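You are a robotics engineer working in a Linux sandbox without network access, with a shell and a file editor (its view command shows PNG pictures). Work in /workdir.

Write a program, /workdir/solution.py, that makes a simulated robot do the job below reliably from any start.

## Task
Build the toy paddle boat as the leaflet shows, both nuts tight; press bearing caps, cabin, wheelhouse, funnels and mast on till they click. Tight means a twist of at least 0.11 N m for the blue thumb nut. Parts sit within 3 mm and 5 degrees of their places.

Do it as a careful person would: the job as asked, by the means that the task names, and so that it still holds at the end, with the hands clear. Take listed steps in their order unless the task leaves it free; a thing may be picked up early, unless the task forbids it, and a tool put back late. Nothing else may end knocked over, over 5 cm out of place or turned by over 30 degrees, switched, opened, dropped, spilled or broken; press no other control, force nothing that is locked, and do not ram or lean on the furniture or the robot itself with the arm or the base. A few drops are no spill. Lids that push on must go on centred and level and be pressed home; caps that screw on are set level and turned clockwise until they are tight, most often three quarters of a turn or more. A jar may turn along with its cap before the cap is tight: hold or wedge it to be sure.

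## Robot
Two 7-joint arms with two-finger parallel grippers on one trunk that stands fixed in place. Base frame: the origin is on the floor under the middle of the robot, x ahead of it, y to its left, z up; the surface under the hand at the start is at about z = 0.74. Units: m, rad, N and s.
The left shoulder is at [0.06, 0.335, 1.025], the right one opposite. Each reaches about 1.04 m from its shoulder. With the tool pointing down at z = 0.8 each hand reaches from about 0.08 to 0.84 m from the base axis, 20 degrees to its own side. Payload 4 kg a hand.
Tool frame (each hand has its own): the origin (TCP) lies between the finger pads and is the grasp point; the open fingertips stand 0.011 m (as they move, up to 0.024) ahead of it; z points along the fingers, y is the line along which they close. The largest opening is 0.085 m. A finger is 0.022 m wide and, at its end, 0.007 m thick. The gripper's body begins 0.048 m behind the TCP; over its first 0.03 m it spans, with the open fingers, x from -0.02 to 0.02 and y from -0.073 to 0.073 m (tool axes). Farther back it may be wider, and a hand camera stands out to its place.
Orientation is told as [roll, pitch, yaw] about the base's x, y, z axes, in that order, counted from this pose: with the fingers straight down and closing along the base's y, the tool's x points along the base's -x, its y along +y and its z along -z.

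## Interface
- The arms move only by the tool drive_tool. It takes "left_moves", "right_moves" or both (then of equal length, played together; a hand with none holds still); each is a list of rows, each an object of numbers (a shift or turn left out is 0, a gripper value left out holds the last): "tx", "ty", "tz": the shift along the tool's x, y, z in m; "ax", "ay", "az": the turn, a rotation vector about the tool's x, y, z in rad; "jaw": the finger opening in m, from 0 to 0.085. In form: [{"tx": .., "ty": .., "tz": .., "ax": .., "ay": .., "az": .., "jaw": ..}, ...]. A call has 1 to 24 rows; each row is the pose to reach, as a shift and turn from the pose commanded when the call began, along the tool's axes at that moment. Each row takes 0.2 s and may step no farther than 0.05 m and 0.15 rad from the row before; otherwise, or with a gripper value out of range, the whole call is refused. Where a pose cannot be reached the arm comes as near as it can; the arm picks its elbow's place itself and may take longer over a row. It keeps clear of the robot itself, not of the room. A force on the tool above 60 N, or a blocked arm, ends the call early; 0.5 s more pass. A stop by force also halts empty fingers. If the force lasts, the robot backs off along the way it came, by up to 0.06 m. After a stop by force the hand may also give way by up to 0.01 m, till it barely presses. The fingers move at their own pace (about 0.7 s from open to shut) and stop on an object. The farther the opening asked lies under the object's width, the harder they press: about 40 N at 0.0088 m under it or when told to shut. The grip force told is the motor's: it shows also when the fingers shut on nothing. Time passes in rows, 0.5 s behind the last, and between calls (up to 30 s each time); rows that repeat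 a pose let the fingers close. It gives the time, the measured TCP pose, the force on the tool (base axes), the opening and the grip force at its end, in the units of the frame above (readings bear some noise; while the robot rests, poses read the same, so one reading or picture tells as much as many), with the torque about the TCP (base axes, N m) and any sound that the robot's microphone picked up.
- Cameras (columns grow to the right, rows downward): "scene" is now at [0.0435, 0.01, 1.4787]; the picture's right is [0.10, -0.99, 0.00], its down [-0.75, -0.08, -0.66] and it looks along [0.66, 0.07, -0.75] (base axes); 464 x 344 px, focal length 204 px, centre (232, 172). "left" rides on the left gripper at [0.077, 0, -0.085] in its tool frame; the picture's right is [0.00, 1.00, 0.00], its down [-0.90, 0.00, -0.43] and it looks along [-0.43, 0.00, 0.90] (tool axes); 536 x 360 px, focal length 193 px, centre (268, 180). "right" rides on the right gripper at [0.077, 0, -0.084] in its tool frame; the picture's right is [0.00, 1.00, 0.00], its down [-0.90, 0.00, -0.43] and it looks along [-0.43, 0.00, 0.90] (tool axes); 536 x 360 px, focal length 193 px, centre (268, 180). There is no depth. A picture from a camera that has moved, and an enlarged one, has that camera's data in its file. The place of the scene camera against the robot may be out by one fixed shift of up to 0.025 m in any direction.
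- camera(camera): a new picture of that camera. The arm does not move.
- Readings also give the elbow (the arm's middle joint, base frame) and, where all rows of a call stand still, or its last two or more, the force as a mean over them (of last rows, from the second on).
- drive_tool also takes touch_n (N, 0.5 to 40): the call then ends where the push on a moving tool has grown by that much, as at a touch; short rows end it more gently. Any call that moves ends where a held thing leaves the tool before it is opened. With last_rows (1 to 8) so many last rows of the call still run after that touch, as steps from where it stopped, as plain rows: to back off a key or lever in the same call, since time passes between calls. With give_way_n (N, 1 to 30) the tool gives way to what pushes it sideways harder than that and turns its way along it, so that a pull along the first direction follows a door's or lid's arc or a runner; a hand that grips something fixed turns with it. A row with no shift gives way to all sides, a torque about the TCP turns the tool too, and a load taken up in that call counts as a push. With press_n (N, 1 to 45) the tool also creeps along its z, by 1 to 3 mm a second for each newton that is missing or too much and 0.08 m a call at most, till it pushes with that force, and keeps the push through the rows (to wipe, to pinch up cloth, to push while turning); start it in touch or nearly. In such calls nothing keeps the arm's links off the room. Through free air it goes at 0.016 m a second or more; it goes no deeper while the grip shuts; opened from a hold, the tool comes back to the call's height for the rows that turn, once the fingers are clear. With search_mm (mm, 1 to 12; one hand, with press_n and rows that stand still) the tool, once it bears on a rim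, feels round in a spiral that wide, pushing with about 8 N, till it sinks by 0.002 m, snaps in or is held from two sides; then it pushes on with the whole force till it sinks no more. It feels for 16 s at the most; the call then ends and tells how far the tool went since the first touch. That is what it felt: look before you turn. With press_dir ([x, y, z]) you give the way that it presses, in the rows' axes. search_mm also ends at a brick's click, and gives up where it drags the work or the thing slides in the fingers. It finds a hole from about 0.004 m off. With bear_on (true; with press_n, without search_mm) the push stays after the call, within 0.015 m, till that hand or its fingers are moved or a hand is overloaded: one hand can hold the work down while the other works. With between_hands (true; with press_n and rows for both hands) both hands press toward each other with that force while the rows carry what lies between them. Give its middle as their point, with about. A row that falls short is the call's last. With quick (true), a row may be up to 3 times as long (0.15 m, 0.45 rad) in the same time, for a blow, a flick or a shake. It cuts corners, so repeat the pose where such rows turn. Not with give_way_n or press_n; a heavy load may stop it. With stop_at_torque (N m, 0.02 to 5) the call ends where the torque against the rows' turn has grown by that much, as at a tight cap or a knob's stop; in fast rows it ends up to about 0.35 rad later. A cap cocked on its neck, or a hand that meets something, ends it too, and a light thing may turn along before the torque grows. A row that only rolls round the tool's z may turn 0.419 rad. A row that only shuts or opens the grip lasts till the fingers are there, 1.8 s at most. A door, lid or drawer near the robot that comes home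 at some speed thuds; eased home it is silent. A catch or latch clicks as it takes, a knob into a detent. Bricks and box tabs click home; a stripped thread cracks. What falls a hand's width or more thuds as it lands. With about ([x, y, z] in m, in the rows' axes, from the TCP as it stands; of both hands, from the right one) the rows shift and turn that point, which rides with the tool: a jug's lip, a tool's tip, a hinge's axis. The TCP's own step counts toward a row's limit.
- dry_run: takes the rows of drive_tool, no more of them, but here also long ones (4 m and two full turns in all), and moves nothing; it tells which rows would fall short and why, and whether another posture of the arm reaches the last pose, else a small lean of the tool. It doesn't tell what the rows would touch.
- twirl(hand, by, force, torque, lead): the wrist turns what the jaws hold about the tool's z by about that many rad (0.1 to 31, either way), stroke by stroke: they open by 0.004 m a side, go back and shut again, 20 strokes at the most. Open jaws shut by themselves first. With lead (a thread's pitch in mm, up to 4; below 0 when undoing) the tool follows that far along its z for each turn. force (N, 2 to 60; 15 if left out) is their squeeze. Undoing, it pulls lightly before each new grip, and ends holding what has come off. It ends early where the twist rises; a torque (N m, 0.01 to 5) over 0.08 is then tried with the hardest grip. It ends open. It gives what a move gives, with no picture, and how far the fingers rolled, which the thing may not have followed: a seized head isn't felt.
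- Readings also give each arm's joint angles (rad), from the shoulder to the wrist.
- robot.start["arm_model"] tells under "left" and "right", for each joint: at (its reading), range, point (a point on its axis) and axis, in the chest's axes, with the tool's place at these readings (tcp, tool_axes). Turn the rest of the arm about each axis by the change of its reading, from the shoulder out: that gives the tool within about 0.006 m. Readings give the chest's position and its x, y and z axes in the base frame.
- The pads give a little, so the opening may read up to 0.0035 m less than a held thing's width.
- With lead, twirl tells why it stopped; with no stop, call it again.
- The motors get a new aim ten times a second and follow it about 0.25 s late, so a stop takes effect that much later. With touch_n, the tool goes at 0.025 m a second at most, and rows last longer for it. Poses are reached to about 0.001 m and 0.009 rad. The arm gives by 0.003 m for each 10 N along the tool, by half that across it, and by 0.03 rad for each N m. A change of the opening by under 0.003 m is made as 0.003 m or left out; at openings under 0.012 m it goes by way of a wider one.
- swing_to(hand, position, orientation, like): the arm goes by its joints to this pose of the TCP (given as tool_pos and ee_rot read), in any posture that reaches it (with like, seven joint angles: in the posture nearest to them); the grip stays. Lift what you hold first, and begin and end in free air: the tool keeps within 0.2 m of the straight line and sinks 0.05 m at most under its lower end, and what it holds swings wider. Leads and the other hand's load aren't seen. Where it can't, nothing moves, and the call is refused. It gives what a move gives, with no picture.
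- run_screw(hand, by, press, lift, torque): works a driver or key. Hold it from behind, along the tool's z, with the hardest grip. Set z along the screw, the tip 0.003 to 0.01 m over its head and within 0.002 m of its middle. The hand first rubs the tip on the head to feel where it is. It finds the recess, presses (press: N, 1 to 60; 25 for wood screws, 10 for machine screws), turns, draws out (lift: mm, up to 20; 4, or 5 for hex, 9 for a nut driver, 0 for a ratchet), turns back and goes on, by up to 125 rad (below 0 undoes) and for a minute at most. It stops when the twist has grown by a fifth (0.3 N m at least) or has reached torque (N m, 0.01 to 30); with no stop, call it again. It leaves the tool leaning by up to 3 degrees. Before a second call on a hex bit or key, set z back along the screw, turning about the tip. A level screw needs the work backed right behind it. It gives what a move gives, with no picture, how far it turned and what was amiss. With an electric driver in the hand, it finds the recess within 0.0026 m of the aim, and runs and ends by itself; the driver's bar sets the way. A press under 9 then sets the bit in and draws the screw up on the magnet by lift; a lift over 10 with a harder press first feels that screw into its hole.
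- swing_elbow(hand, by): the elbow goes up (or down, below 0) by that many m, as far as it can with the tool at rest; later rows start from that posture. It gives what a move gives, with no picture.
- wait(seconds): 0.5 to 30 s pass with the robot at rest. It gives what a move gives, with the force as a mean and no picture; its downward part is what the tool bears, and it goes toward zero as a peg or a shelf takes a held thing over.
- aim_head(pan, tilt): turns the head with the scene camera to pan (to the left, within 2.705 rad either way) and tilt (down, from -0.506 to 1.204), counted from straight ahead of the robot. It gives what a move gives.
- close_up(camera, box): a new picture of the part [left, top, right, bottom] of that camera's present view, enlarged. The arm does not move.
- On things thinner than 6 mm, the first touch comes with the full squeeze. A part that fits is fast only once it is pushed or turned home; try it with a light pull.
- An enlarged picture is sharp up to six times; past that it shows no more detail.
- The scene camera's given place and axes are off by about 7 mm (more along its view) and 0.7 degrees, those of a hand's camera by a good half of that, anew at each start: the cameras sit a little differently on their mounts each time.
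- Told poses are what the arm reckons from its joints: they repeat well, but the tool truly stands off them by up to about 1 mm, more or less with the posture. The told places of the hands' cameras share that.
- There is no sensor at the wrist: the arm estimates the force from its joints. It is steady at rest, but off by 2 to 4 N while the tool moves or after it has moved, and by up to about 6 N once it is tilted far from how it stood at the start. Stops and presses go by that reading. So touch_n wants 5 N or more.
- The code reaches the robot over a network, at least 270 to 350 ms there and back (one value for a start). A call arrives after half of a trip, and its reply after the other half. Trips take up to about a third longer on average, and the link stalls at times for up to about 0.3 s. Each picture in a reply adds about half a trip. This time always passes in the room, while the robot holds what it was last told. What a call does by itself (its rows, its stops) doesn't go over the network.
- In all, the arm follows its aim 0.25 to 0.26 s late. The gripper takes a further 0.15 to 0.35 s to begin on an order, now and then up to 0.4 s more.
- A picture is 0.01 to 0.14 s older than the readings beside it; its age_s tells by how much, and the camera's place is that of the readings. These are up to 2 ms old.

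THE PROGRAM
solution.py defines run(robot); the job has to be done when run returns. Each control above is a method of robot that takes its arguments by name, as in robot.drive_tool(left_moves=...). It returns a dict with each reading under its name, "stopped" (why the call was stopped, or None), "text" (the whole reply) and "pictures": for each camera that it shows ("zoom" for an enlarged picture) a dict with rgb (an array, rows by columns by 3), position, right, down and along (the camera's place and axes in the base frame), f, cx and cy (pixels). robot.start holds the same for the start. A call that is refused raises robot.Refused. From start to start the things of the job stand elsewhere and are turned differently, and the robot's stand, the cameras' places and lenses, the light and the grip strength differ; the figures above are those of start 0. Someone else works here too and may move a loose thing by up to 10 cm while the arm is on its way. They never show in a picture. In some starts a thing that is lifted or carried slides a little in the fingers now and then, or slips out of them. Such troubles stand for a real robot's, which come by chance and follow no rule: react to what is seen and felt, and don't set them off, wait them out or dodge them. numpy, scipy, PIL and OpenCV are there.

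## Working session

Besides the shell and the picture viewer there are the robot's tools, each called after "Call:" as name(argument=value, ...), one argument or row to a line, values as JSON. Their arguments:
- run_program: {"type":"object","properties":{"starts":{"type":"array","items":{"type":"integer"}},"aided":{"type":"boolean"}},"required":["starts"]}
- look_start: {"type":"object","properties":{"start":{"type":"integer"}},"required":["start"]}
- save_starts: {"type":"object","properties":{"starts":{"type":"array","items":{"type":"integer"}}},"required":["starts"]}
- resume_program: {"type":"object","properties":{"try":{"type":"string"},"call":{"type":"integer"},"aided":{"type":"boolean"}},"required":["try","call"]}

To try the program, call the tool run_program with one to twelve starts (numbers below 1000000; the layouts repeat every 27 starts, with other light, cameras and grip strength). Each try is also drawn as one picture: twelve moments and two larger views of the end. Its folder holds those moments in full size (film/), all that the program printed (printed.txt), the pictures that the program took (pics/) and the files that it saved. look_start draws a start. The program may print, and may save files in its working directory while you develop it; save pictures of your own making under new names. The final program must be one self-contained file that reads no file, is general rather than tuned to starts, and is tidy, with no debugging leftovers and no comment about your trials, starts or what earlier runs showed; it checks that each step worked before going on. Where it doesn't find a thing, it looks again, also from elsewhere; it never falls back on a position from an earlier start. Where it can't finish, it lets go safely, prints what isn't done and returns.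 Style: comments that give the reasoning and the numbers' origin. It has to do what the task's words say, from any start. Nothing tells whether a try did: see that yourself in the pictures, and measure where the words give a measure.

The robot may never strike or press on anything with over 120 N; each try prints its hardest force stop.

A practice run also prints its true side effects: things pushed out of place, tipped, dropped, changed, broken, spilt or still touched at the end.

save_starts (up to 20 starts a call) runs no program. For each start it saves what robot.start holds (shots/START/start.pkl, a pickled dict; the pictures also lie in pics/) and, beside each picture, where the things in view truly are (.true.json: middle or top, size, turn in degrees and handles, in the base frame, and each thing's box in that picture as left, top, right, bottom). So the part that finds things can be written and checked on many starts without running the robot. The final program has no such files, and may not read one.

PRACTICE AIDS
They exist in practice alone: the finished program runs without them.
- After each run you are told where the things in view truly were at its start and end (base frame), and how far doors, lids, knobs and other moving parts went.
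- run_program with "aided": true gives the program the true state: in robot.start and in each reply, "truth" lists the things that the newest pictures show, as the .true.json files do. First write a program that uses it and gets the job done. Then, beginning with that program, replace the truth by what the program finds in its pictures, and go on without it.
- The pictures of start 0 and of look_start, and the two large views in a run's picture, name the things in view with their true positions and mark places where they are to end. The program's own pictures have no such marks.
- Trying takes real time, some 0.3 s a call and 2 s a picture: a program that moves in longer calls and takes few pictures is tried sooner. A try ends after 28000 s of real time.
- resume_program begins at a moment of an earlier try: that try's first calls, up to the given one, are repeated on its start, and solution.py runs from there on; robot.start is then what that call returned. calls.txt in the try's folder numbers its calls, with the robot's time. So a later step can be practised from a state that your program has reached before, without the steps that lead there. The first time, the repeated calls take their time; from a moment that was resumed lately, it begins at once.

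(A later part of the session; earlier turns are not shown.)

View /workdir/view/a.png

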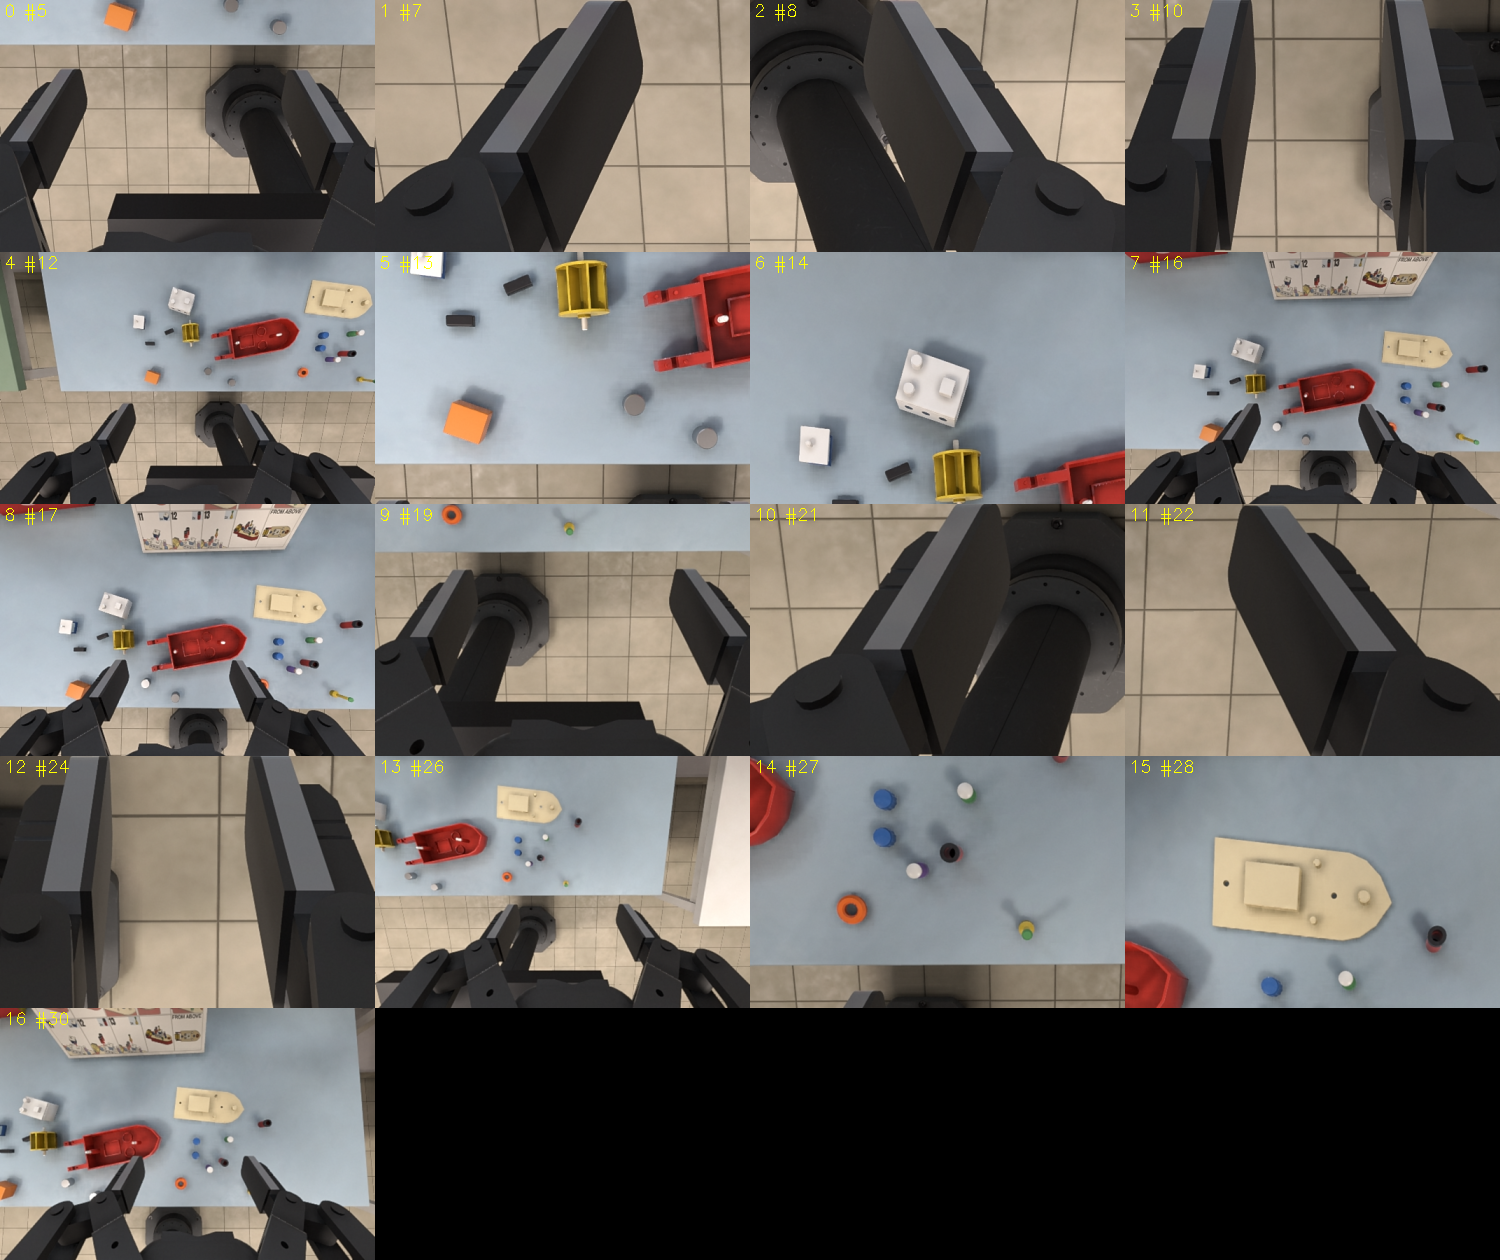

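```bash
cd /workdir && ls -la . src dev tools && cat src/10_geometry.py src/20_parts.py
```

```text
.:
total 80
drwxr-xr-x 11 agent agent  4096 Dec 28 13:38 .
drwxr-xr-x 22 root  root   4096 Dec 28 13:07 ..
drwxr-xr-x  2 agent agent  4096 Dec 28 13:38 __pycache__
drwxr-xr-x  2 agent agent  4096 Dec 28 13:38 dev
drwxr-xr-x  2 agent agent  4096 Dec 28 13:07 pics
drwxr-xr-x 14 agent agent  4096 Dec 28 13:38 runs
drwxr-xr-x 22 agent agent  4096 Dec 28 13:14 shots
-rw-r--r--  1 agent agent 34375 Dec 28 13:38 solution.py
drwxr-xr-x  2 agent agent  4096 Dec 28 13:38 src
drwxr-xr-x  3 agent agent  4096 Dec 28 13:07 start0
drwxr-xr-x  2 agent agent  4096 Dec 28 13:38 tools
drwxr-xr-x  3 agent agent  4096 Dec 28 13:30 view

dev:
total 76
drwxr-xr-x  2 agent agent  4096 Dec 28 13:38 .
drwxr-xr-x 11 agent agent  4096 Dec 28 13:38 ..
-rw-r--r--  1 agent agent  2384 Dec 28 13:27 ba.py
-rw-r--r--  1 agent agent   885 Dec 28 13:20 e1.py
-rw-r--r--  1 agent agent  2052 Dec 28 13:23 e2.py
-rw-r--r--  1 agent agent  1283 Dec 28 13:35 e3.py
-rw-r--r--  1 agent agent   753 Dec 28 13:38 e4.py
-rw-r--r--  1 agent agent  3793 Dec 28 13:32 fingfit.py
-rw-r--r--  1 agent agent 12624 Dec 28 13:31 geo.pkl
-rw-r--r--  1 agent agent  4881 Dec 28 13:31 geofit.py
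-rw-r--r--  1 agent agent  2294 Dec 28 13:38 harness.py
-rw-r--r--  1 agent agent  3537 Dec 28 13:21 lib0.py
-rw-r--r--  1 agent agent  5550 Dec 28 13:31 models.py
-rw-r--r--  1 agent agent  1438 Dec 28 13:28 ortho.py

src:
total 48
drwxr-xr-x  2 agent agent 4096 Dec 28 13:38 .
drwxr-xr-x 11 agent agent 4096 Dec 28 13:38 ..
-rw-r--r--  1 agent agent 8530 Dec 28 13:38 10_geometry.py
-rw-r--r--  1 agent agent 7014 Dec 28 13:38 20_parts.py
-rw-r--r--  1 agent agent 9279 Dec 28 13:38 30_vision.py
-rw-r--r--  1 agent agent 6505 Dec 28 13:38 50_hand.py

tools:
total 24
drwxr-xr-x  2 agent agent 4096 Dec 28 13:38 .
drwxr-xr-x 11 agent agent 4096 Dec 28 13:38 ..
-rwxr-xr-x  1 agent agent  170 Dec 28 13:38 mk.sh
-rwxr-xr-x  1 agent agent   63 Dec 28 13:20 mk0.sh
-rw-r--r--  1 agent agent  478 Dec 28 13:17 montage.py
-rw-r--r--  1 agent agent  833 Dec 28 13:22 shots.py
import cv2
import numpy as np
from scipy.ndimage import gaussian_filter1d
from scipy.spatial.transform import Rotation

UP = np.array([0.0, 0.0, 1.0])


# ---------------------------------------------------------------- poses

def pose(at=(0, 0, 0), turn=(0, 0, 0)):
    """A 4 x 4 pose from a place and a rotation vector."""
    T = np.eye(4)
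    T[:3, :3] = Rotation.from_rotvec(turn).as_matrix()
    T[:3, 3] = at
    return T


def flat(x, y, z=0.0, yaw=0.0):
    """An upright pose."""
    return pose((x, y, z), (0, 0, yaw))


def inv(T):
    out = np.eye(4)
    out[:3, :3] = T[:3, :3].T
    out[:3, 3] = -T[:3, :3].T @ T[:3, 3]
    return out


def apply(T, points):
    return np.asarray(points, float) @ T[:3, :3].T + T[:3, 3]


def turn_of(T):
    return Rotation.from_matrix(T[:3, :3]).as_rotvec()


def yaw_of(T):
    return np.arctan2(T[1, 0], T[0, 0])


def wrap(angle):
    return (angle + np.pi) % (2 * np.pi) - np.pi


def norm(v):
    return np.linalg.norm(v, axis=-1)


def unit(v):
    v = np.asarray(v, float)
    return v / np.maximum(norm(v), 1e-12)[..., None]


def shifted(T, by):
    """The pose T moved by a vector in base axes."""
    return pose(by) @ T


# ---------------------------------------------------------------- shapes

def rectangle(length, width, x=0.0, y=0.0):
    return np.array([[-1, -1], [1, -1], [1, 1], [-1, 1]]) * [length / 2, width / 2] + [x, y]


class Shape:
    """What a camera and a gripper need to know of a rigid thing.

    edges:  rows of point, tangent, the normals of the two faces that meet there, and whether
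            they meet in a crease (if not, the edge shows only as an outline)
    skin:   rows of point, normal and paint, spread over the surface
    solids: convex pieces, as rows of planes, which hide what lies behind them
    """
    EDGE_STEP, SKIN_STEP = 1.5, 3.0

    def __init__(self):
        self.edges, self.skin, self.solids = np.zeros((0, 13)), np.zeros((0, 7)), []

    def _edge(self, points, tangent, first, second, crease):
        rows = [np.broadcast_to(a, points.shape) for a in (points, tangent, first, second)]
        self.edges = np.vstack([self.edges, np.column_stack(rows + [np.full(len(points), float(crease))])])

    def _line(self, a, b, first, second, crease=True):
        count = max(1, round(norm(b - a) / self.EDGE_STEP + 0.013))
        self._edge(a + np.outer((np.arange(count) + 0.5) / count, b - a), unit(b - a), first, second, crease)

    def _skin(self, points, normals, paint):
        rows = np.column_stack([points, np.broadcast_to(normals, points.shape), np.full(len(points), paint)])
        self.skin = np.vstack([self.skin, rows])

    def _spread(self, low, high):
        count = max(1, round((high - low) / self.SKIN_STEP))
        return low + (high - low) * (np.arange(count) + 0.5) / count

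    def solid(self, outline, low, high):
        """A convex piece over a counter-clockwise outline that only hides things."""
        outline = np.asarray(outline, float)
        side = unit(np.roll(outline, -1, 0) - outline) @ [[0, -1], [1, 0]]
        planes = np.column_stack([side, np.zeros(len(side)), (side * outline).sum(1)])
        self.solids.append(np.vstack([planes, [0, 0, 1, high], [0, 0, -1, -low]]))
        return self

    def wall(self, outline, low, high, paint, inward=False):
        """The upright faces along an outline, facing out of it or into it."""
        corners = np.column_stack([outline, np.zeros(len(outline))])
        along = np.roll(corners, -1, 0) - corners
        facing = np.cross(unit(along), UP) * (-1 if inward else 1)
        for k, (a, d, n) in enumerate(zip(corners, along, facing)):
            self._line(a + high * UP, a + d + high * UP, n, UP)
            self._line(a + low * UP, a + d + low * UP, n, -UP)
            self._line(a + low * UP, a + high * UP, n, facing[k - 1], n @ facing[k - 1] < 0.5)
            s, z = np.meshgrid(self._spread(0, norm(d)), self._spread(low, high))
            self._skin(a + np.outer(s, unit(d)) + np.outer(z, UP), n, paint)
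        return self

    def face(self, outline, z, paint, normal=UP):
        outline = np.asarray(outline, np.float32)
        (x0, y0), (x1, y1) = outline.min(0), outline.max(0)
        inside = [(x, y, z) for x in self._spread(x0, x1) for y in self._spread(y0, y1)
                  if cv2.pointPolygonTest(outline, (float(x), float(y)), False) > 0]
        self._skin(np.array(inside), normal, paint)
        return self

    def prism(self, outline, low, high, paint):
        self.wall(outline, low, high, paint).solid(outline, low, high)
        return self.face(outline, high, paint).face(outline, low, paint, -UP)

    def turned(self, profile, paint, x=0.0, y=0.0, solid=True):
        """A body of revolution; the profile's (radius, height) pairs run up its outside."""
        profile = np.asarray(profile, float)
        step = np.diff(profile, axis=0)
        facing = unit(step) @ [[0, -1], [1, 0]]
        count = 8 * int(np.clip(round(profile[:, 0].max() / 2 + 0.013), 3, 10))
        angle = (np.arange(count) + 0.5) * 2 * np.pi / count

        def spin(r, z, angles=angle):
            return np.column_stack([r * np.cos(angles), r * np.sin(angles), np.full(len(angles), z)])

        for k in range(1, len(profile) - 1):
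            self._edge(spin(*profile[k]) + [x, y, 0], spin(1, 0, angle + np.pi / 2), spin(*facing[k - 1]),
                       spin(*facing[k]), facing[k - 1] @ facing[k] < 0.85)
        for start, d, n in zip(profile, step, facing):
            for r, z in start + np.outer(self._spread(0, norm(d)), unit(d)):
                around = np.linspace(0, 2 * np.pi, max(3, round(2 * np.pi * r / self.SKIN_STEP)), False)
                self._skin(spin(r, z, around) + [x, y, 0], spin(*n, around), paint)
            if abs(d[1]) > 1.2:
                lines = max(1, round(norm(d) / self.EDGE_STEP + 0.013))
                for r, z in start + np.outer((np.arange(lines) + 0.5) / lines, d):
                    self._edge(spin(r, z) + [x, y, 0], spin(*unit(d)), spin(*n, angle - np.pi / count),
                               spin(*n, angle + np.pi / count), False)
            if solid and d[1] > 0:
                sides = spin(*n, np.arange(16) * np.pi / 8)
                planes = np.column_stack([sides, n @ start * 0.985 + 0.015 * n[1] * start[1] + sides @ [x, y, 0]])
                self.solids.append(np.vstack([planes, [0, 0, 1, start[1] + d[1]], [0, 0, -1, -start[1]]]))
        return self

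    def peg(self, radius, low, high, paint, x=0.0, y=0.0, chamfer=0.0):
        top = [(radius, high - chamfer), (radius - chamfer, high)] if chamfer else [(radius, high)]
        return self.turned([(0, low), (radius, low)] + top + [(0, high)], paint, x, y)

    def add(self, other, T=np.eye(4)):
        """Take in another shape that stands at pose T."""
        R, at = T[:3, :3], T[:3, 3]
        edges, skin = other.edges.copy(), other.skin.copy()
        edges[:, :12] = (edges[:, :12].reshape(-1, 3) @ R.T).reshape(-1, 12)
        skin[:, :6] = (skin[:, :6].reshape(-1, 3) @ R.T).reshape(-1, 6)
        edges[:, :3] += at
        skin[:, :3] += at
        self.edges, self.skin = np.vstack([self.edges, edges]), np.vstack([self.skin, skin])
        self.solids += [np.column_stack([s[:, :3] @ R.T, s[:, 3] + s[:, :3] @ R.T @ at]) for s in other.solids]
        return self

    def hides(self, points, eye, margin=-0.15):
        """Which points lie behind this shape, grown by margin, as seen from eye."""
        if not self.solids or not len(points):
            return np.zeros(len(points), bool)
        planes = np.vstack(self.solids).astype(np.float32)
        first = np.cumsum([0] + [len(s) for s in self.solids[:-1]])
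        out = points.astype(np.float32) @ planes[:, :3].T - planes[:, 3] - np.float32(margin)
        rate = (eye - points).astype(np.float32) @ planes[:, :3].T
        rate[np.abs(rate) < 1e-6] = 1e-6
        t = -out / rate
        enter = np.maximum.reduceat(np.where(rate < 0, t, 0), first, axis=1)
        leave = np.minimum.reduceat(np.where(rate > 0, t, 1), first, axis=1)
        return (np.maximum(enter, 0) < np.minimum(leave, 1)).any(1)

    def edges_seen(self, eye):
        """Indices of the edge rows that show from eye."""
        e = self.edges
        view = eye - e[:, :3]
        first, second = (view * e[:, 6:9]).sum(1) > 0, (view * e[:, 9:12]).sum(1) > 0
        rows = np.flatnonzero((first != second) | (first & second & (e[:, 12] > 0)))
        return rows[~self.hides(e[rows, :3], eye)]


# ---------------------------------------------------------------- the kit

# All sizes of the kit were measured in enlarged pictures from three sides. A part's origin is
# the middle of its underside and its x points to the bow; the hull shares the deck's origin.
PAINTS = RED, ORANGE, YELLOW, CREAM, WHITE, BLUE, BLACK, GREEN, PURPLE, STEEL, TOP, ANY = range(12)

PLAN = np.array([(-104.5, -48), (50.5, -48), (70.6, -42), (88.5, -27), (104.5, 0),
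                 (88.5, 27), (70.6, 42), (50.5, 48), (-104.5, 48)])
RIM, FLOOR, DECK_TOP = 38.0, 4.0, 3.0
STUDS = (36.7, -89.7)
AXLE_X, ARM_Y = -141.95, 35.0
BLOCK_X = -33.6


def hull_shape():
    side = unit(np.roll(PLAN, -1, 0) - PLAN) @ [[0, -1], [1, 0]]
    before = np.roll(side, 1, 0)
    inner = PLAN - 2.9 * (side + before) / (1 + (side * before).sum(1))[:, None]
    s = Shape().wall(PLAN, 0, RIM, RED).wall(inner, FLOOR, RIM, RED, inward=True)
    s.solid(PLAN, 0, FLOOR).face(inner, FLOOR, RED)
    for k in range(len(PLAN)):
        s.solid([PLAN[k - 1], PLAN[k], inner[k], inner[k - 1]], 0, RIM)
    for x in STUDS:
        s.peg(6, FLOOR, RIM, RED, x).peg(3, RIM, 53.9, WHITE, x, chamfer=0.6)
    s.wall(rectangle(43.2, 37.2, -45.5), FLOOR, 10.9, RED, inward=True)
    s.wall(rectangle(47.8, 41.8, -45.5), FLOOR, 10.9, RED)
    for sign in (-1, 1):
        s.turned([(14.7, FLOOR), (14.7, 9.9), (12.5, 9.9), (12.5, FLOOR)], RED, 4.6, 22 * sign, solid=False)
        y = ARM_Y * sign
        for a, b in ((-159.5, AXLE_X - 3.75), (AXLE_X + 3.75, -104.5)):
            s.prism(rectangle(b - a, 11.8, (a + b) / 2, y), 14.4, 37.8, RED)
        s.solid(rectangle(9.5, 12.2, AXLE_X, y), 14.4, 28)
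        for x in (AXLE_X - 10, AXLE_X + 10):
            s.peg(2.15, 37.8, 43.2, RED, x, y)
    return s


def deck_shape():
    s = Shape().prism(PLAN, 0, DECK_TOP, CREAM).prism(rectangle(61.9, 45.9, BLOCK_X), DECK_TOP, 12.9, CREAM)
    for x in STUDS:
        s.turned([(4.5, DECK_TOP), (3.5, DECK_TOP), (3.5, 2)], ANY, x, solid=False)
    for y in (-31, 31):
        s.peg(3.9, DECK_TOP, 11.1, CREAM, 15.5, y, chamfer=0.8)
    return s.peg(7, DECK_TOP, 13.6, CREAM, 72.7, chamfer=0.8)


def wheel_shape():
    """The wheel lying on its rims; the paddles only hide things, for they may stand at any angle."""
    half = Shape().peg(26.9, 21.5, 24.2, YELLOW).peg(7, 24.2, 27.3, YELLOW).peg(3, 27.3, 39.7, WHITE)
    core = Shape().peg(21, 0, 21.5, YELLOW)
    core.edges = core.edges[:0]
    half.add(core)
    return Shape().add(half, pose((0, 0, 26.6), (np.pi / 2, 0, 0))).add(half, pose((0, 0, 26.6), (-np.pi / 2, 0, 0)))


def cabin_shape():
    s = Shape().prism(rectangle(67.9, 51.9), 0, 33, WHITE).prism(rectangle(13.6, 15.6, 17), 33, 41.1, WHITE)
    porthole = Shape().turned([(4.9, -0.1), (4.9, 0.1), (0, 0.1)], ANY, solid=False)
    for sign in (-1, 1):
        s.peg(5.95, 33, 42.4, WHITE, -21.2, 14.1 * sign, chamfer=0.8)
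        for x in (-20.3, -0.2, 19.9):
            s.add(porthole, pose((x, 25.95 * sign, 17.9), (-sign * np.pi / 2, 0, 0)))
    return s


def wheelhouse_shape():
    s = Shape().prism(rectangle(25.9, 32), 0, 24.8, BLUE).prism(rectangle(31.9, 37.9, 1), 24.8, 27, WHITE)
    return s.peg(3, 27, 35, WHITE, -3, chamfer=0.6)


def sailor_shape(paint):
    s = Shape().turned([(0, 0), (8.7, 0), (8.7, 10.5), (8, 18.6), (3.9, 21.4)], paint)
    s.turned([(3.9, 21.4), (6.9, 26.1), (6.9, 31.3)], ANY)
    return s.turned([(6.9, 31.3), (8, 31.3), (8, 34.3), (0, 35.5)], WHITE)


def ring_shape():
    s = Shape().turned([(9.4, 0), (14, 0), (17, 3), (17, 6.9), (14, 9.9), (9.4, 9.9), (7.5, 8), (7.5, 1.9),
                        (9.4, 0)], ORANGE, solid=False)
    for angle in np.arange(12) * np.pi / 6:
        s.add(Shape().solid(rectangle(6, 7, 11.5), 0, 9), flat(0, 0, 0, angle))
    return s


def funnel_shape():
    s = Shape().turned([(0, 0), (9.4, 0), (9.4, 30)], RED)
    return s.turned([(9.4, 30), (10.4, 30), (10.4, 37.9), (6.3, 37.9), (6.3, 36.9)], BLACK)


def mast_shape():
    s = Shape().turned([(0, 0), (9.1, 0), (9.1, 8.5), (3.85, 12.6), (3.85, 38.7)], YELLOW)
    return s.turned([(3.85, 38.7), (6, 41.8), (6, 44.8), (4, 46.9), (0, 46.9)], GREEN)


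SHAPES = {
    "hull": hull_shape(),
    "weight": Shape().turned([(0, 0), (11, 0), (12, 1), (12, 19), (11, 20), (0, 20)], STEEL),
    "float": Shape().prism(rectangle(41.8, 35.7), 0, 27.2, ORANGE),
    "wheel": wheel_shape(),
    "cap": Shape().prism(rectangle(29.8, 11.5), 0, 11.3, BLACK),
    "deck": deck_shape(),
    "nut": Shape().turned([(0, 0), (10.7, 0), (10.7, 12.7), (9.6, 16.7), (0, 18)], BLUE),
    "purple sailor": sailor_shape(PURPLE),
    "green sailor": sailor_shape(GREEN),
    "ring": ring_shape(),
    "cabin": cabin_shape(),
    "wheelhouse": wheelhouse_shape(),
    "funnel": funnel_shape(),
    "mast": mast_shape(),
}


# ---------------------------------------------------------------- the gripper

def tip_ahead(width):
    """How far the fingertips stand ahead of the TCP: they swing on a 36.9 x 43.6 mm link."""
    return 10.9 + np.sqrt(36.9 ** 2 + 43.6 ** 2 - (36.9 - (85.4 - width) / 2) ** 2) - 43.6


def pads_shape(width):
    """The finger pads in the tool frame: 22 x 37.5 mm with round tips, rubber on a grey plate."""
    angle = np.linspace(0, np.pi / 2, 5)
    corner = np.column_stack([6.2 + 4.8 * np.cos(angle), 4.8 * np.sin(angle) - 4.8])
    outline = np.vstack([[(-11, -37.45), (11, -37.45)], corner, corner[::-1] * [-1, 1]])
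    pad = Shape().wall(outline, -1.55, 0, BLACK).wall(outline, -6.6, -1.55, ANY).solid(outline, -6.6, 0)
    pad.solid(rectangle(27, 40, 0, -61.5), -14, -1)
    T = pose((0, width / 2 + 0.05, tip_ahead(width)), (np.pi / 2, 0, 0))
    return Shape().add(pad, T).add(pad, flat(0, 0, 0, np.pi) @ T)


def gripper_boxes(width):
    """Boxes (low corner, high corner) in the tool frame that hold the whole hand."""
    y, z = width / 2, tip_ahead(width)
    finger = [((-11, y, z - 38), (11, y + 7, z - 3)),           # pad
              ((-9, y, z - 3), (9, y + 7, z)),                  # its round tip
              ((-8, y + 7, z - 38), (8, y + 13, z - 7)),        # bracket
              ((-14, y, z - 56), (14, y + 18, z - 37)),         # knuckle
              ((-14, y + 18, z - 58), (14, y + 32, z - 42)),    # end of the outer link
              ((-20, 0, -100), (20, 73, z - 56))]               # links
    boxes = finger + [((x0, -y1, z0), (x1, -y0, z1)) for (x0, y0, z0), (x1, y1, z1) in finger]
    boxes += [((-20, -40, -80), (20, 40, -48)),                 # palm
              ((-42, -45, -135), (42, 45, -75)),                # body
              ((-50, -52, -330), (75, 52, -130)),               # wrist
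              ((56, -24, -125), (108, 24, -70))]                # camera
    return np.array(boxes, float)


def gripper_shape(width):
    """The hand as something that hides the view of its own camera."""
    s = Shape()
    for low, high in gripper_boxes(width)[:-2]:
        s.solid(rectangle(*(high - low)[:2], *((high + low) / 2)[:2]), low[2], high[2])
    return s
```

```bash
cd /workdir && cat src/30_vision.py src/50_hand.py dev/harness.py dev/e4.py tools/mk.sh tools/shots.py
```

```text
# ---------------------------------------------------------------- pictures

class Picture:
    """A hand camera's picture with the camera's pose and the hand that blocks part of it."""

    def __init__(self, data, camera, tool, width):
        self.rgb = data["rgb"].astype(np.float32)
        self.f, self.centre = data["f"], np.array([data["cx"], data["cy"]]) - 0.5
        self.size = np.array(self.rgb.shape[1::-1])
        self.camera, self.eye = camera, camera[:3, 3]
        self.tool, self.width = tool, width
        self.hand = Shape().add(gripper_shape(width), tool)
        self._slopes = {}

    def project(self, points):
        q = (points - self.eye) @ self.camera[:3, :3]
        return q[..., :2] / np.maximum(q[..., 2:], 1.0) * self.f + self.centre

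    def on_level(self, pixels, z):
        """Where the rays through these pixels meet the level z."""
        q = (np.asarray(pixels, float) - self.centre) / self.f
        rays = np.concatenate([q, np.ones_like(q[..., :1])], -1) @ self.camera[:3, :3].T
        return self.eye + rays * (z - self.eye[2]) / np.minimum(rays[..., 2:], -1e-3)

    def inside(self, pixels, border=3):
        return ((pixels >= border) & (pixels < self.size - 1 - border)).all(-1)

    def scale(self, point):
        """Pixels to the millimetre at a point."""
        return self.f / max((point - self.eye) @ self.camera[:3, 2], 1.0)

    def flow(self, points):
        """How the pixels of these points move as the points do (n x 2 x 3)."""
        q = (points - self.eye) @ self.camera[:3, :3]
        R = self.camera[:3, :3].T
        return (R[:2] - (q[:, :2] / q[:, 2:])[:, :, None] * R[2]) * (self.f / q[:, 2])[:, None, None]

    def edges(self, shape, T, blockers=None, border=3):
        """The edge points of a shape at pose T that show here, their pixels and their normals."""
        rows = shape.edges[shape.edges_seen(apply(inv(T), self.eye))]
        points = apply(T, rows[:, :3])
        keep = self.inside(self.project(points), border)
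        for other in blockers if blockers is not None else [self.hand]:
            keep[keep] = ~other.hides(points[keep], self.eye, margin=0.6)
        points, tangents = points[keep], rows[keep, 3:6] @ T[:3, :3].T
        along = np.einsum("nij,nj->ni", self.flow(points), tangents)
        keep = norm(along) > 0.25 * norm(self.flow(points)[:, 0])     # not edges seen end-on
        return points[keep], self.project(points[keep]), unit(along[keep]) @ [[0, 1], [-1, 0]]

    def slopes(self, blur):
        """The colour gradient's products xx, xy, yy, scaled so that a step reads as its height."""
        blur = round(max(blur, 0.8), 1)
        if blur not in self._slopes:
            soft = cv2.GaussianBlur(self.rgb, (0, 0), blur)
            gx, gy = (cv2.Sobel(soft, -1, *d, scale=blur * 2.5 / 8) for d in ((1, 0), (0, 1)))
            self._slopes[blur] = np.dstack([(gx * gx).sum(2), (gx * gy).sum(2), (gy * gy).sum(2)])
        return self._slopes[blur]

    def edge_score(self, pixels, normals, blur):
        """0 to 1: how clearly the picture has an edge of the right direction at each pixel."""
        index = np.clip(np.rint(pixels).astype(int), 0, self.size - 1)
        xx, xy, yy = np.moveaxis(self.slopes(blur)[index[..., 1], index[..., 0]], -1, 0)
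        nx, ny = normals.T.astype(np.float32)
        across = xx * (nx * nx) + xy * (2 * nx * ny) + yy * (ny * ny)
        step = np.maximum(np.sqrt(np.maximum(across, 0)) - np.sqrt(np.maximum(xx + yy - across, 0)), 0)
        return step / (step + 25) * self.inside(pixels, 0)

    def profiles(self, pixels, normals, reach):
        """Edges along each normal: the offsets tried, and each peak's strength and exact offset."""
        offsets = np.arange(-np.ceil(reach), np.ceil(reach) + 0.1, 0.5)
        line = pixels[:, None] + offsets[:, None] * normals[:, None]
        sideways = (normals @ [[0, 1], [-1, 0]])[:, None]
        colours = sum(cv2.remap(self.rgb, (line + k * sideways).astype(np.float32), None, cv2.INTER_LINEAR,
                                borderMode=cv2.BORDER_REPLICATE) for k in (-1.5, 0, 1.5)) / 3
        slope = 2 * norm(gaussian_filter1d(colours, 1.6, axis=1, order=1, mode="nearest"))
        before, here, after = slope[:, :-2], slope[:, 1:-1], slope[:, 2:]
        fine = 0.25 * (before - after) / np.minimum(before - 2 * here + after, -1e-6)
        return here * ((here > before) & (here >= after)), offsets[1:-1] + np.clip(fine, -0.5, 0.5)


class Guess:
    """A pose and its covariance: shifts (mm) of the pose's origin, then turns (rad), in base axes."""

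    def __init__(self, T, spread, axes=np.eye(3)):
        self.T = T
        spread = np.asarray(spread, float)
        both = np.kron(np.eye(2), axes)
        self.cov = both @ (np.diag(spread ** 2) if spread.ndim == 1 else spread) @ both.T
        self.support = 0.0

    @property
    def at(self):
        return self.T[:3, 3]

    def moved(self, step):
        T = pose(turn=step[3:]) @ self.T
        T[:3, 3] = self.at + step[:3]
        return T


def hunt(shape, T, picture, shifts, turns=(0.0,), blockers=None, step=1.0):
    """The best of a grid of shifts and turns about the vertical, judged by the picture's edges."""
    best = (-1.0, T)
    blur = 0.6 * step * picture.scale(T[:3, 3])
    for turn in turns:
        turned = pose(turn=(0, 0, turn)) @ T
        turned[:3, 3] = T[:3, 3]
        points, _, normals = picture.edges(shape, turned, blockers)
        if len(points) < 12:
            continue
        every = max(1, len(points) // 150)
        pixels = picture.project(points[::every] + shifts[:, None])
        scores = picture.edge_score(pixels, normals[::every], blur).mean(1)
        best = max(best, (scores.max(), shifted(turned, shifts[scores.argmax()])), key=lambda b: b[0])
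    return best


def grid(*axes):
    """All shifts within (reach, step) along x, y and, if given, z."""
    axes = list(axes) + [(0, 1)] * (3 - len(axes))
    spans = [np.arange(-np.floor(r / s), np.floor(r / s) + 1) * s for r, s in axes]
    return np.stack(np.meshgrid(*spans), -1).reshape(-1, 3)


def align(views, guess, start, capture):
    """Pull the edges of (shape, picture, blockers) views onto the pictures' edges.

    The search narrows from capture (mm) to about a pixel. Returns the step from the guess, the
    information that the pictures gave and the share of edge points that found their edge.
    """
    step = np.r_[start[:3, 3] - guess.at, turn_of(start @ inv(guess.T))]
    prior = np.linalg.inv(guess.cov)
    for narrow in (1.0, 0.5, 0.0):
        T, lines = guess.moved(step), []
        for shape, picture, blockers in views:
            points, pixels, normals = picture.edges(shape, T, blockers)
            if len(points) < 12:
                continue
            width = max(1.5, capture * narrow * picture.scale(points.mean(0)))
            push = np.einsum("ni,nij->nj", normals, picture.flow(points))
            jacobian = np.hstack([push, np.cross(points - T[:3, 3], push)])
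            lines.append((jacobian, width) + picture.profiles(pixels, normals, 3 * width + 1))
        if not lines:
            return step, np.zeros((6, 6)), 0.0
        here = step.copy()
        for tighten in (1.0, 1.0, 0.8, 0.65, 0.5):
            information, pull, found = np.zeros((6, 6)), np.zeros(6), []
            for jacobian, width, strength, offsets in lines:
                off = offsets - (jacobian @ (step - here))[:, None]
                sigma = max(1.2, width * tighten)
                pick = (np.arange(len(off)), (strength ** 0.7 * np.exp(-0.5 * (off / sigma) ** 2)).argmax(1))
                clear = strength[pick] ** 2 / (strength[pick] ** 2 + 6 ** 2)     # 6 levels/px: well over the grain
                weight = clear / (1 + (off[pick] / (0.6 * sigma)) ** 2) / 1.5 ** 2
                information += jacobian.T @ (jacobian * weight[:, None])
                pull += jacobian.T @ (weight * off[pick])
                found.append((np.abs(off[pick]) < 1.3) & (strength[pick] > 3.5))
            step = step + np.linalg.solve(information + prior, pull - prior @ step)
    return step, information, np.concatenate(found).mean()


def refine(shape, guess, picture, blockers=None, start=None, capture=0.8):
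    """A better guess of a shape's pose from one more picture."""
    points = picture.edges(shape, guess.T, blockers)[0]
    if len(points) < 12:
        return Guess(guess.T, guess.cov)
    # The camera's pose is good to 0.12 mm and 1 mrad. Distance shows only as size, and an
    # outline is good to some 0.04 mm a side, so small things tell their distance poorly.
    ray = points.mean(0) - picture.eye
    size = 3 * points.std(0).max()
    noise = np.diag([0.12 ** 2] * 3 + [0.001 ** 2] * 3)
    noise[:3, :3] += np.outer(ray, ray) * (0.08 / size) ** 2
    loose = Guess(guess.T, guess.cov + noise)
    step, information, support = align([(shape, picture, blockers)], loose, guess.T if start is None else start,
                                       capture)
    gain = guess.cov @ np.linalg.inv(loose.cov)
    known = np.linalg.solve(np.eye(6) + information @ noise, information)
    better = Guess(guess.moved(gain @ step), np.linalg.inv(np.linalg.inv(guess.cov) + known))
    better.support = support
    return better


# ---------------------------------------------------------------- hands

class Trouble(Exception):
    """A step did not work out."""


def tool_pose(at, yaw, tilt=0.0):
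    """A tool pointing down with its camera towards yaw; tilt swings the fingers that way too."""
    return flat(*at, yaw) @ pose(turn=(0, -tilt, 0)) @ pose(turn=(np.pi, 0, 0))


class Hand:
    """One arm with its gripper and camera. Every move starts from the measured pose."""

    def __init__(self, robot, side):
        self.robot, self.side = robot, side
        self.sign = 1 if side == "left" else -1
        model = robot.start["arm_model"][side]
        joints = np.array(model["point"]) * 1000 + np.array(robot.start["chest position"]) * 1000
        self.shoulder = joints[1]
        self.span = norm(joints[3] - joints[1]) + norm(joints[5] - joints[3])
        self.wrist_back = 1000 * norm(np.subtract(model["point"][5], model["tcp"]))
        self.roll_sign = np.sign(np.dot(model["axis"][6], np.array(model["tool_axes"])[:, 2]))
        self.read(robot.start)
        told = robot.start["pictures"][side]
        camera = pose(np.array(told["position"]) * 1000)
        camera[:3, :3] = Rotation.from_matrix(np.array([told[k] for k in ("right", "down", "along")]).T).as_matrix()
        self.mount = inv(self.T) @ camera
        self.lens = {k: told[k] for k in ("f", "cx", "cy")}
        self.frame = np.array(told["rgb"].shape[1::-1])

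    def read(self, reply):
        side = self.side
        self.T = pose(np.array(reply[side + "_tool_pos"]) * 1000)
        self.T[:3, :3] = Rotation.from_euler("xyz", reply[side + "_ee_rot"]).as_matrix() @ np.diag([-1, 1, -1])
        self.force = np.array(reply[side + "_contact_force"])
        self.torque = np.array(reply[side + "_torque"])
        self.width = reply[side + "_width"] * 1000
        self.squeeze = reply[side + "_grasp_force"]
        self.joints = np.array(reply[side + "_joint angles"])
        self.stopped, self.text = reply["stopped"], reply["text"]

    @property
    def at(self):
        return self.T[:3, 3]

    def spare_reach(self, T):
        """How much farther the arm could stretch with the tool at T."""
        return self.span - norm(T[:3, 3] - self.wrist_back * T[:3, 2] - self.shoulder)

    def drive(self, poses, jaw=None, **options):
        """One drive_tool call through these poses."""
        rows = []
        for T in poses:
            step = inv(self.T) @ T
            values = np.r_[step[:3, 3] / 1000, turn_of(step)]
            rows.append(dict(zip(("tx", "ty", "tz", "ax", "ay", "az"), values.tolist())))
            if jaw is not None:
                rows[-1]["jaw"] = float(np.clip(jaw, 0, 85)) / 1000
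        self.read(self.robot.drive_tool(**{self.side + "_moves": rows}, **options))

    def line(self, T, step):
        """Poses along the straight way to T, step (mm) and at most 0.14 rad apart.

        The wrist rolls whichever way round keeps its last joint off the stop.
        """
        way = inv(self.T) @ T
        quat = Rotation.from_matrix(way[:3, :3]).as_quat()
        roll = wrap(2 * np.arctan2(quat[2], quat[3]))
        lean = turn_of(way @ pose(turn=(0, 0, -roll)))
        if abs(self.joints[6] + self.roll_sign * roll) > np.pi and abs(roll) > 0.5:
            roll -= 2 * np.pi * np.sign(roll)
        count = int(np.ceil(max(norm(way[:3, 3]) / step, np.hypot(roll, norm(lean)) / 0.14, 1)))
        return [self.T @ pose(way[:3, 3] * s, lean * s) @ pose(turn=(0, 0, roll * s))
                for s in np.arange(1, count + 1) / count]

    def move(self, T, jaw=None, step=40.0, **options):
        """Go straight to T; raises Trouble if the tool does not get there."""
        for _ in range(8):
            poses = self.line(T, step)
            self.drive(poses[:20] + [T] * (len(poses) <= 20), jaw, **options)
            if self.stopped:
                raise Trouble(f"the {self.side} hand was stopped: {self.stopped}")
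            if norm(self.at - T[:3, 3]) < 2.5 and norm(turn_of(inv(self.T) @ T)) < 0.02:
                return
        raise Trouble(f"the {self.side} hand can't reach {np.round(T[:3, 3])}")

    def set_jaw(self, width):
        self.drive([self.T] * 3, width)

    def look(self, points=None, most=6.0):
        """A picture; with points, the largest close-up that holds them all."""
        if points is None:
            data = self.robot.camera(camera=self.side)["pictures"][self.side]
        else:
            q = apply(inv(self.T @ self.mount), points)
            pixels = q[:, :2] / np.maximum(q[:, 2:], 1.0) * self.lens["f"] + [self.lens["cx"], self.lens["cy"]]
            low, high = np.clip(pixels.min(0), 0, self.frame), np.clip(pixels.max(0), 0, self.frame)
            size = self.frame * np.clip(((high - low) / self.frame).max(), 1 / most, 0.98)
            corner = np.clip((low + high - size) / 2, 0, self.frame - size)
            box = np.rint(np.r_[corner, corner + size]).astype(int).tolist()
            data = self.robot.close_up(camera=self.side, box=box)["pictures"]["zoom"]
        return Picture(data, self.T @ self.mount, self.T, self.width)

    def calibrate(self):
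        """Find where the camera really sits by looking at the hand's own finger pads.

        The told mount is several millimetres off; the pads, wide open and nearly shut, give it
        to about 0.1 mm at the fingertips, which is where it matters.
        """
        pads = pads_shape(self.width)
        wide = self.look(apply(self.T, pads.edges[:, :3]), most=2.0)
        coarse = hunt(pads, self.T, wide, grid((14, 1.4), (14, 1.4), (14, 1.4)), blockers=[], step=1.4)[1]
        guess = Guess(self.T, [6, 6, 6, 0.012, 0.012, 0.012])
        step = align([(pads, wide, [])], guess, coarse, capture=1.5)[0]
        self.mount = inv(guess.moved(step)) @ self.T @ self.mount
        views = []
        for width, sides in ((85, (-1, 1)), (25, (0,))):
            self.set_jaw(width)
            pads = pads_shape(self.width)
            for side in sides:
                points = pads.edges[pads.edges[:, 1] * side >= 0, :3]
                picture = self.look(apply(self.T, points))
                picture.camera, picture.eye = self.mount, self.mount[:3, 3]     # work in the tool frame
                views.append((pads, picture, []))
        guess = Guess(np.eye(4), [2, 2, 2, 0.012, 0.012, 0.012])
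        step, _, support = align(views, guess, guess.T, capture=0.8)
        self.mount = inv(guess.moved(step)) @ self.mount
        return support


# ======== development harness (not in the final program) ========
import pickle, time, traceback
np.set_printoptions(precision=2, suppress=True, linewidth=220)
SHOTS = []
def log(*a):
    with open('log.txt', 'a') as f: print(*a, file=f)
class Spy:
    def __init__(s, robot):
        s._r = robot; s.start = robot.start; s.Refused = robot.Refused; s.n = 0; s.truth = robot.start.get('truth'); s.calls=[]
    def __getattr__(s, name):
        def call(**kw):
            r = getattr(s._r, name)(**kw); s.n += 1
            if r.get('truth'): s.truth = r['truth']
            s.calls.append((name,kw,{k:v for k,v in r.items() if k!='pictures'}))
            if name not in ('camera', 'close_up'):
                side = kw.get('hand') or ('right' if 'right_moves' in kw else 'left')
                extra = [l for l in r['text'].split('\n') if not l.startswith(('left_', 'right_', 'chest', 'head', 'time_s', 'left joints', 'right joints'))]
                opts = {k: v for k, v in kw.items() if not k.endswith('_moves') and k != 'hand'}
                rows = kw.get(side + '_moves')
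                if rows: opts['n'] = len(rows); opts['d'] = [round(rows[-1].get(k, 0) * 1000, 1) for k in ('tx', 'ty', 'tz', 'az')]; opts['jaw'] = rows[-1].get('jaw')
                log('  #%d t=%.1f' % (s.n, r.get('time_s', 0)), side[0], name[:5], opts, '->', np.array(r[side + '_tool_pos']) * 1000, 'F', r[side + '_contact_force'], 'Tz', r[side + '_torque'][2], 'w', round(r[side + '_width'] * 1000, 1), r[side + '_grasp_force'], r['stopped'] or '', extra or '')
            return r
        return call
_look = Hand.look
def look(self, *a, **k):
    p = _look(self, *a, **k)
    SHOTS.append(dict(rgb=p.rgb.astype('u1'), f=p.f, cx=p.centre[0] + .5, cy=p.centre[1] + .5, camera=p.camera, tool=p.tool, width=p.width, hand=self.side, tag='#%d' % self.robot.n, truth=self.robot.truth))
    log('  #%d picture %d zoom %.1f' % (self.robot.n, len(SHOTS) - 1, p.f / 193.4)); p.index = len(SHOTS) - 1
    return p
Hand.look = look
_run = run
def run(robot):
    spy = Spy(robot)
    try: _run(spy)
    except BaseException:
        log(traceback.format_exc()); print(traceback.format_exc()[-400:])
    finally:
        pickle.dump(SHOTS, open('shots.pkl', 'wb')); pickle.dump(spy.calls, open('calls.pkl', 'wb'))
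def run(robot):
    H=[Hand(robot,s) for s in('left','right')]
    for h in H:
        log('roll sign',h.roll_sign,h.joints,h.span,h.wrist_back)
        h.move(tool_pose((600,300*h.sign,1110),0,0.28),jaw=85)
    for h in H:
        t=time.time();s=h.calibrate();log('cal',h.side,s,h.mount[:3,3],h.mount[:3,2]*1e3,h.mount[:3,0]*1e3,time.time()-t)
        h.set_jaw(85)
        y=h.at[1] if h.sign>0 else -210
        h.look()
        for x in(620,830):
            h.look(np.array([[x-115,y-215,740],[x+115,y+215,740.]]))
        h.move(tool_pose((690,(130*h.sign),1040),0,0.5))
        h.look()
        if h.sign>0:h.look(np.array([[800,-200,740],[800,300,740],[1050,-200,1030],[1050,300,1030.]]))
        h.move(tool_pose((560,350*h.sign,1050),0,0.1))
#!/bin/bash
# mk.sh [experiment.py]: development build of solution.py
cd /workdir; cat src/[0-9]*.py "$@" dev/harness.py > solution.py; python3 -m py_compile solution.py
import sys,pickle,numpy as np,cv2
# usage: shots.py run cols scale idx...   (pictures are shown turned by 180 degrees)
S=pickle.load(open(f'/workdir/runs/{sys.argv[1]}/shots.pkl','rb'))
cols=int(sys.argv[2]);sc=float(sys.argv[3])
idx=[]
for a in sys.argv[4:]:
    if ':' in a: i,j=a.split(':');idx+=list(range(int(i),min(int(j),len(S))))
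    else: idx.append(int(a))
ims=[]
for i in idx:
    im=np.zeros((360,536,3),np.uint8);x=S[i]['rgb'][:360,:536];im[:x.shape[0],:x.shape[1]]=x
    im=cv2.resize(im,None,fx=sc,fy=sc,interpolation=cv2.INTER_CUBIC if sc>1 else cv2.INTER_AREA)
    cv2.putText(im,f"{i} {S[i]['tag']}",(4,16),0,0.55,(255,255,0),1);ims.append(im)
while len(ims)%cols: ims.append(ims[0]*0)
cv2.imwrite('/workdir/view/a.png',np.vstack([np.hstack(ims[i:i+cols]) for i in range(0,len(ims),cols)])[:,:,::-1])
print(len(S))
```

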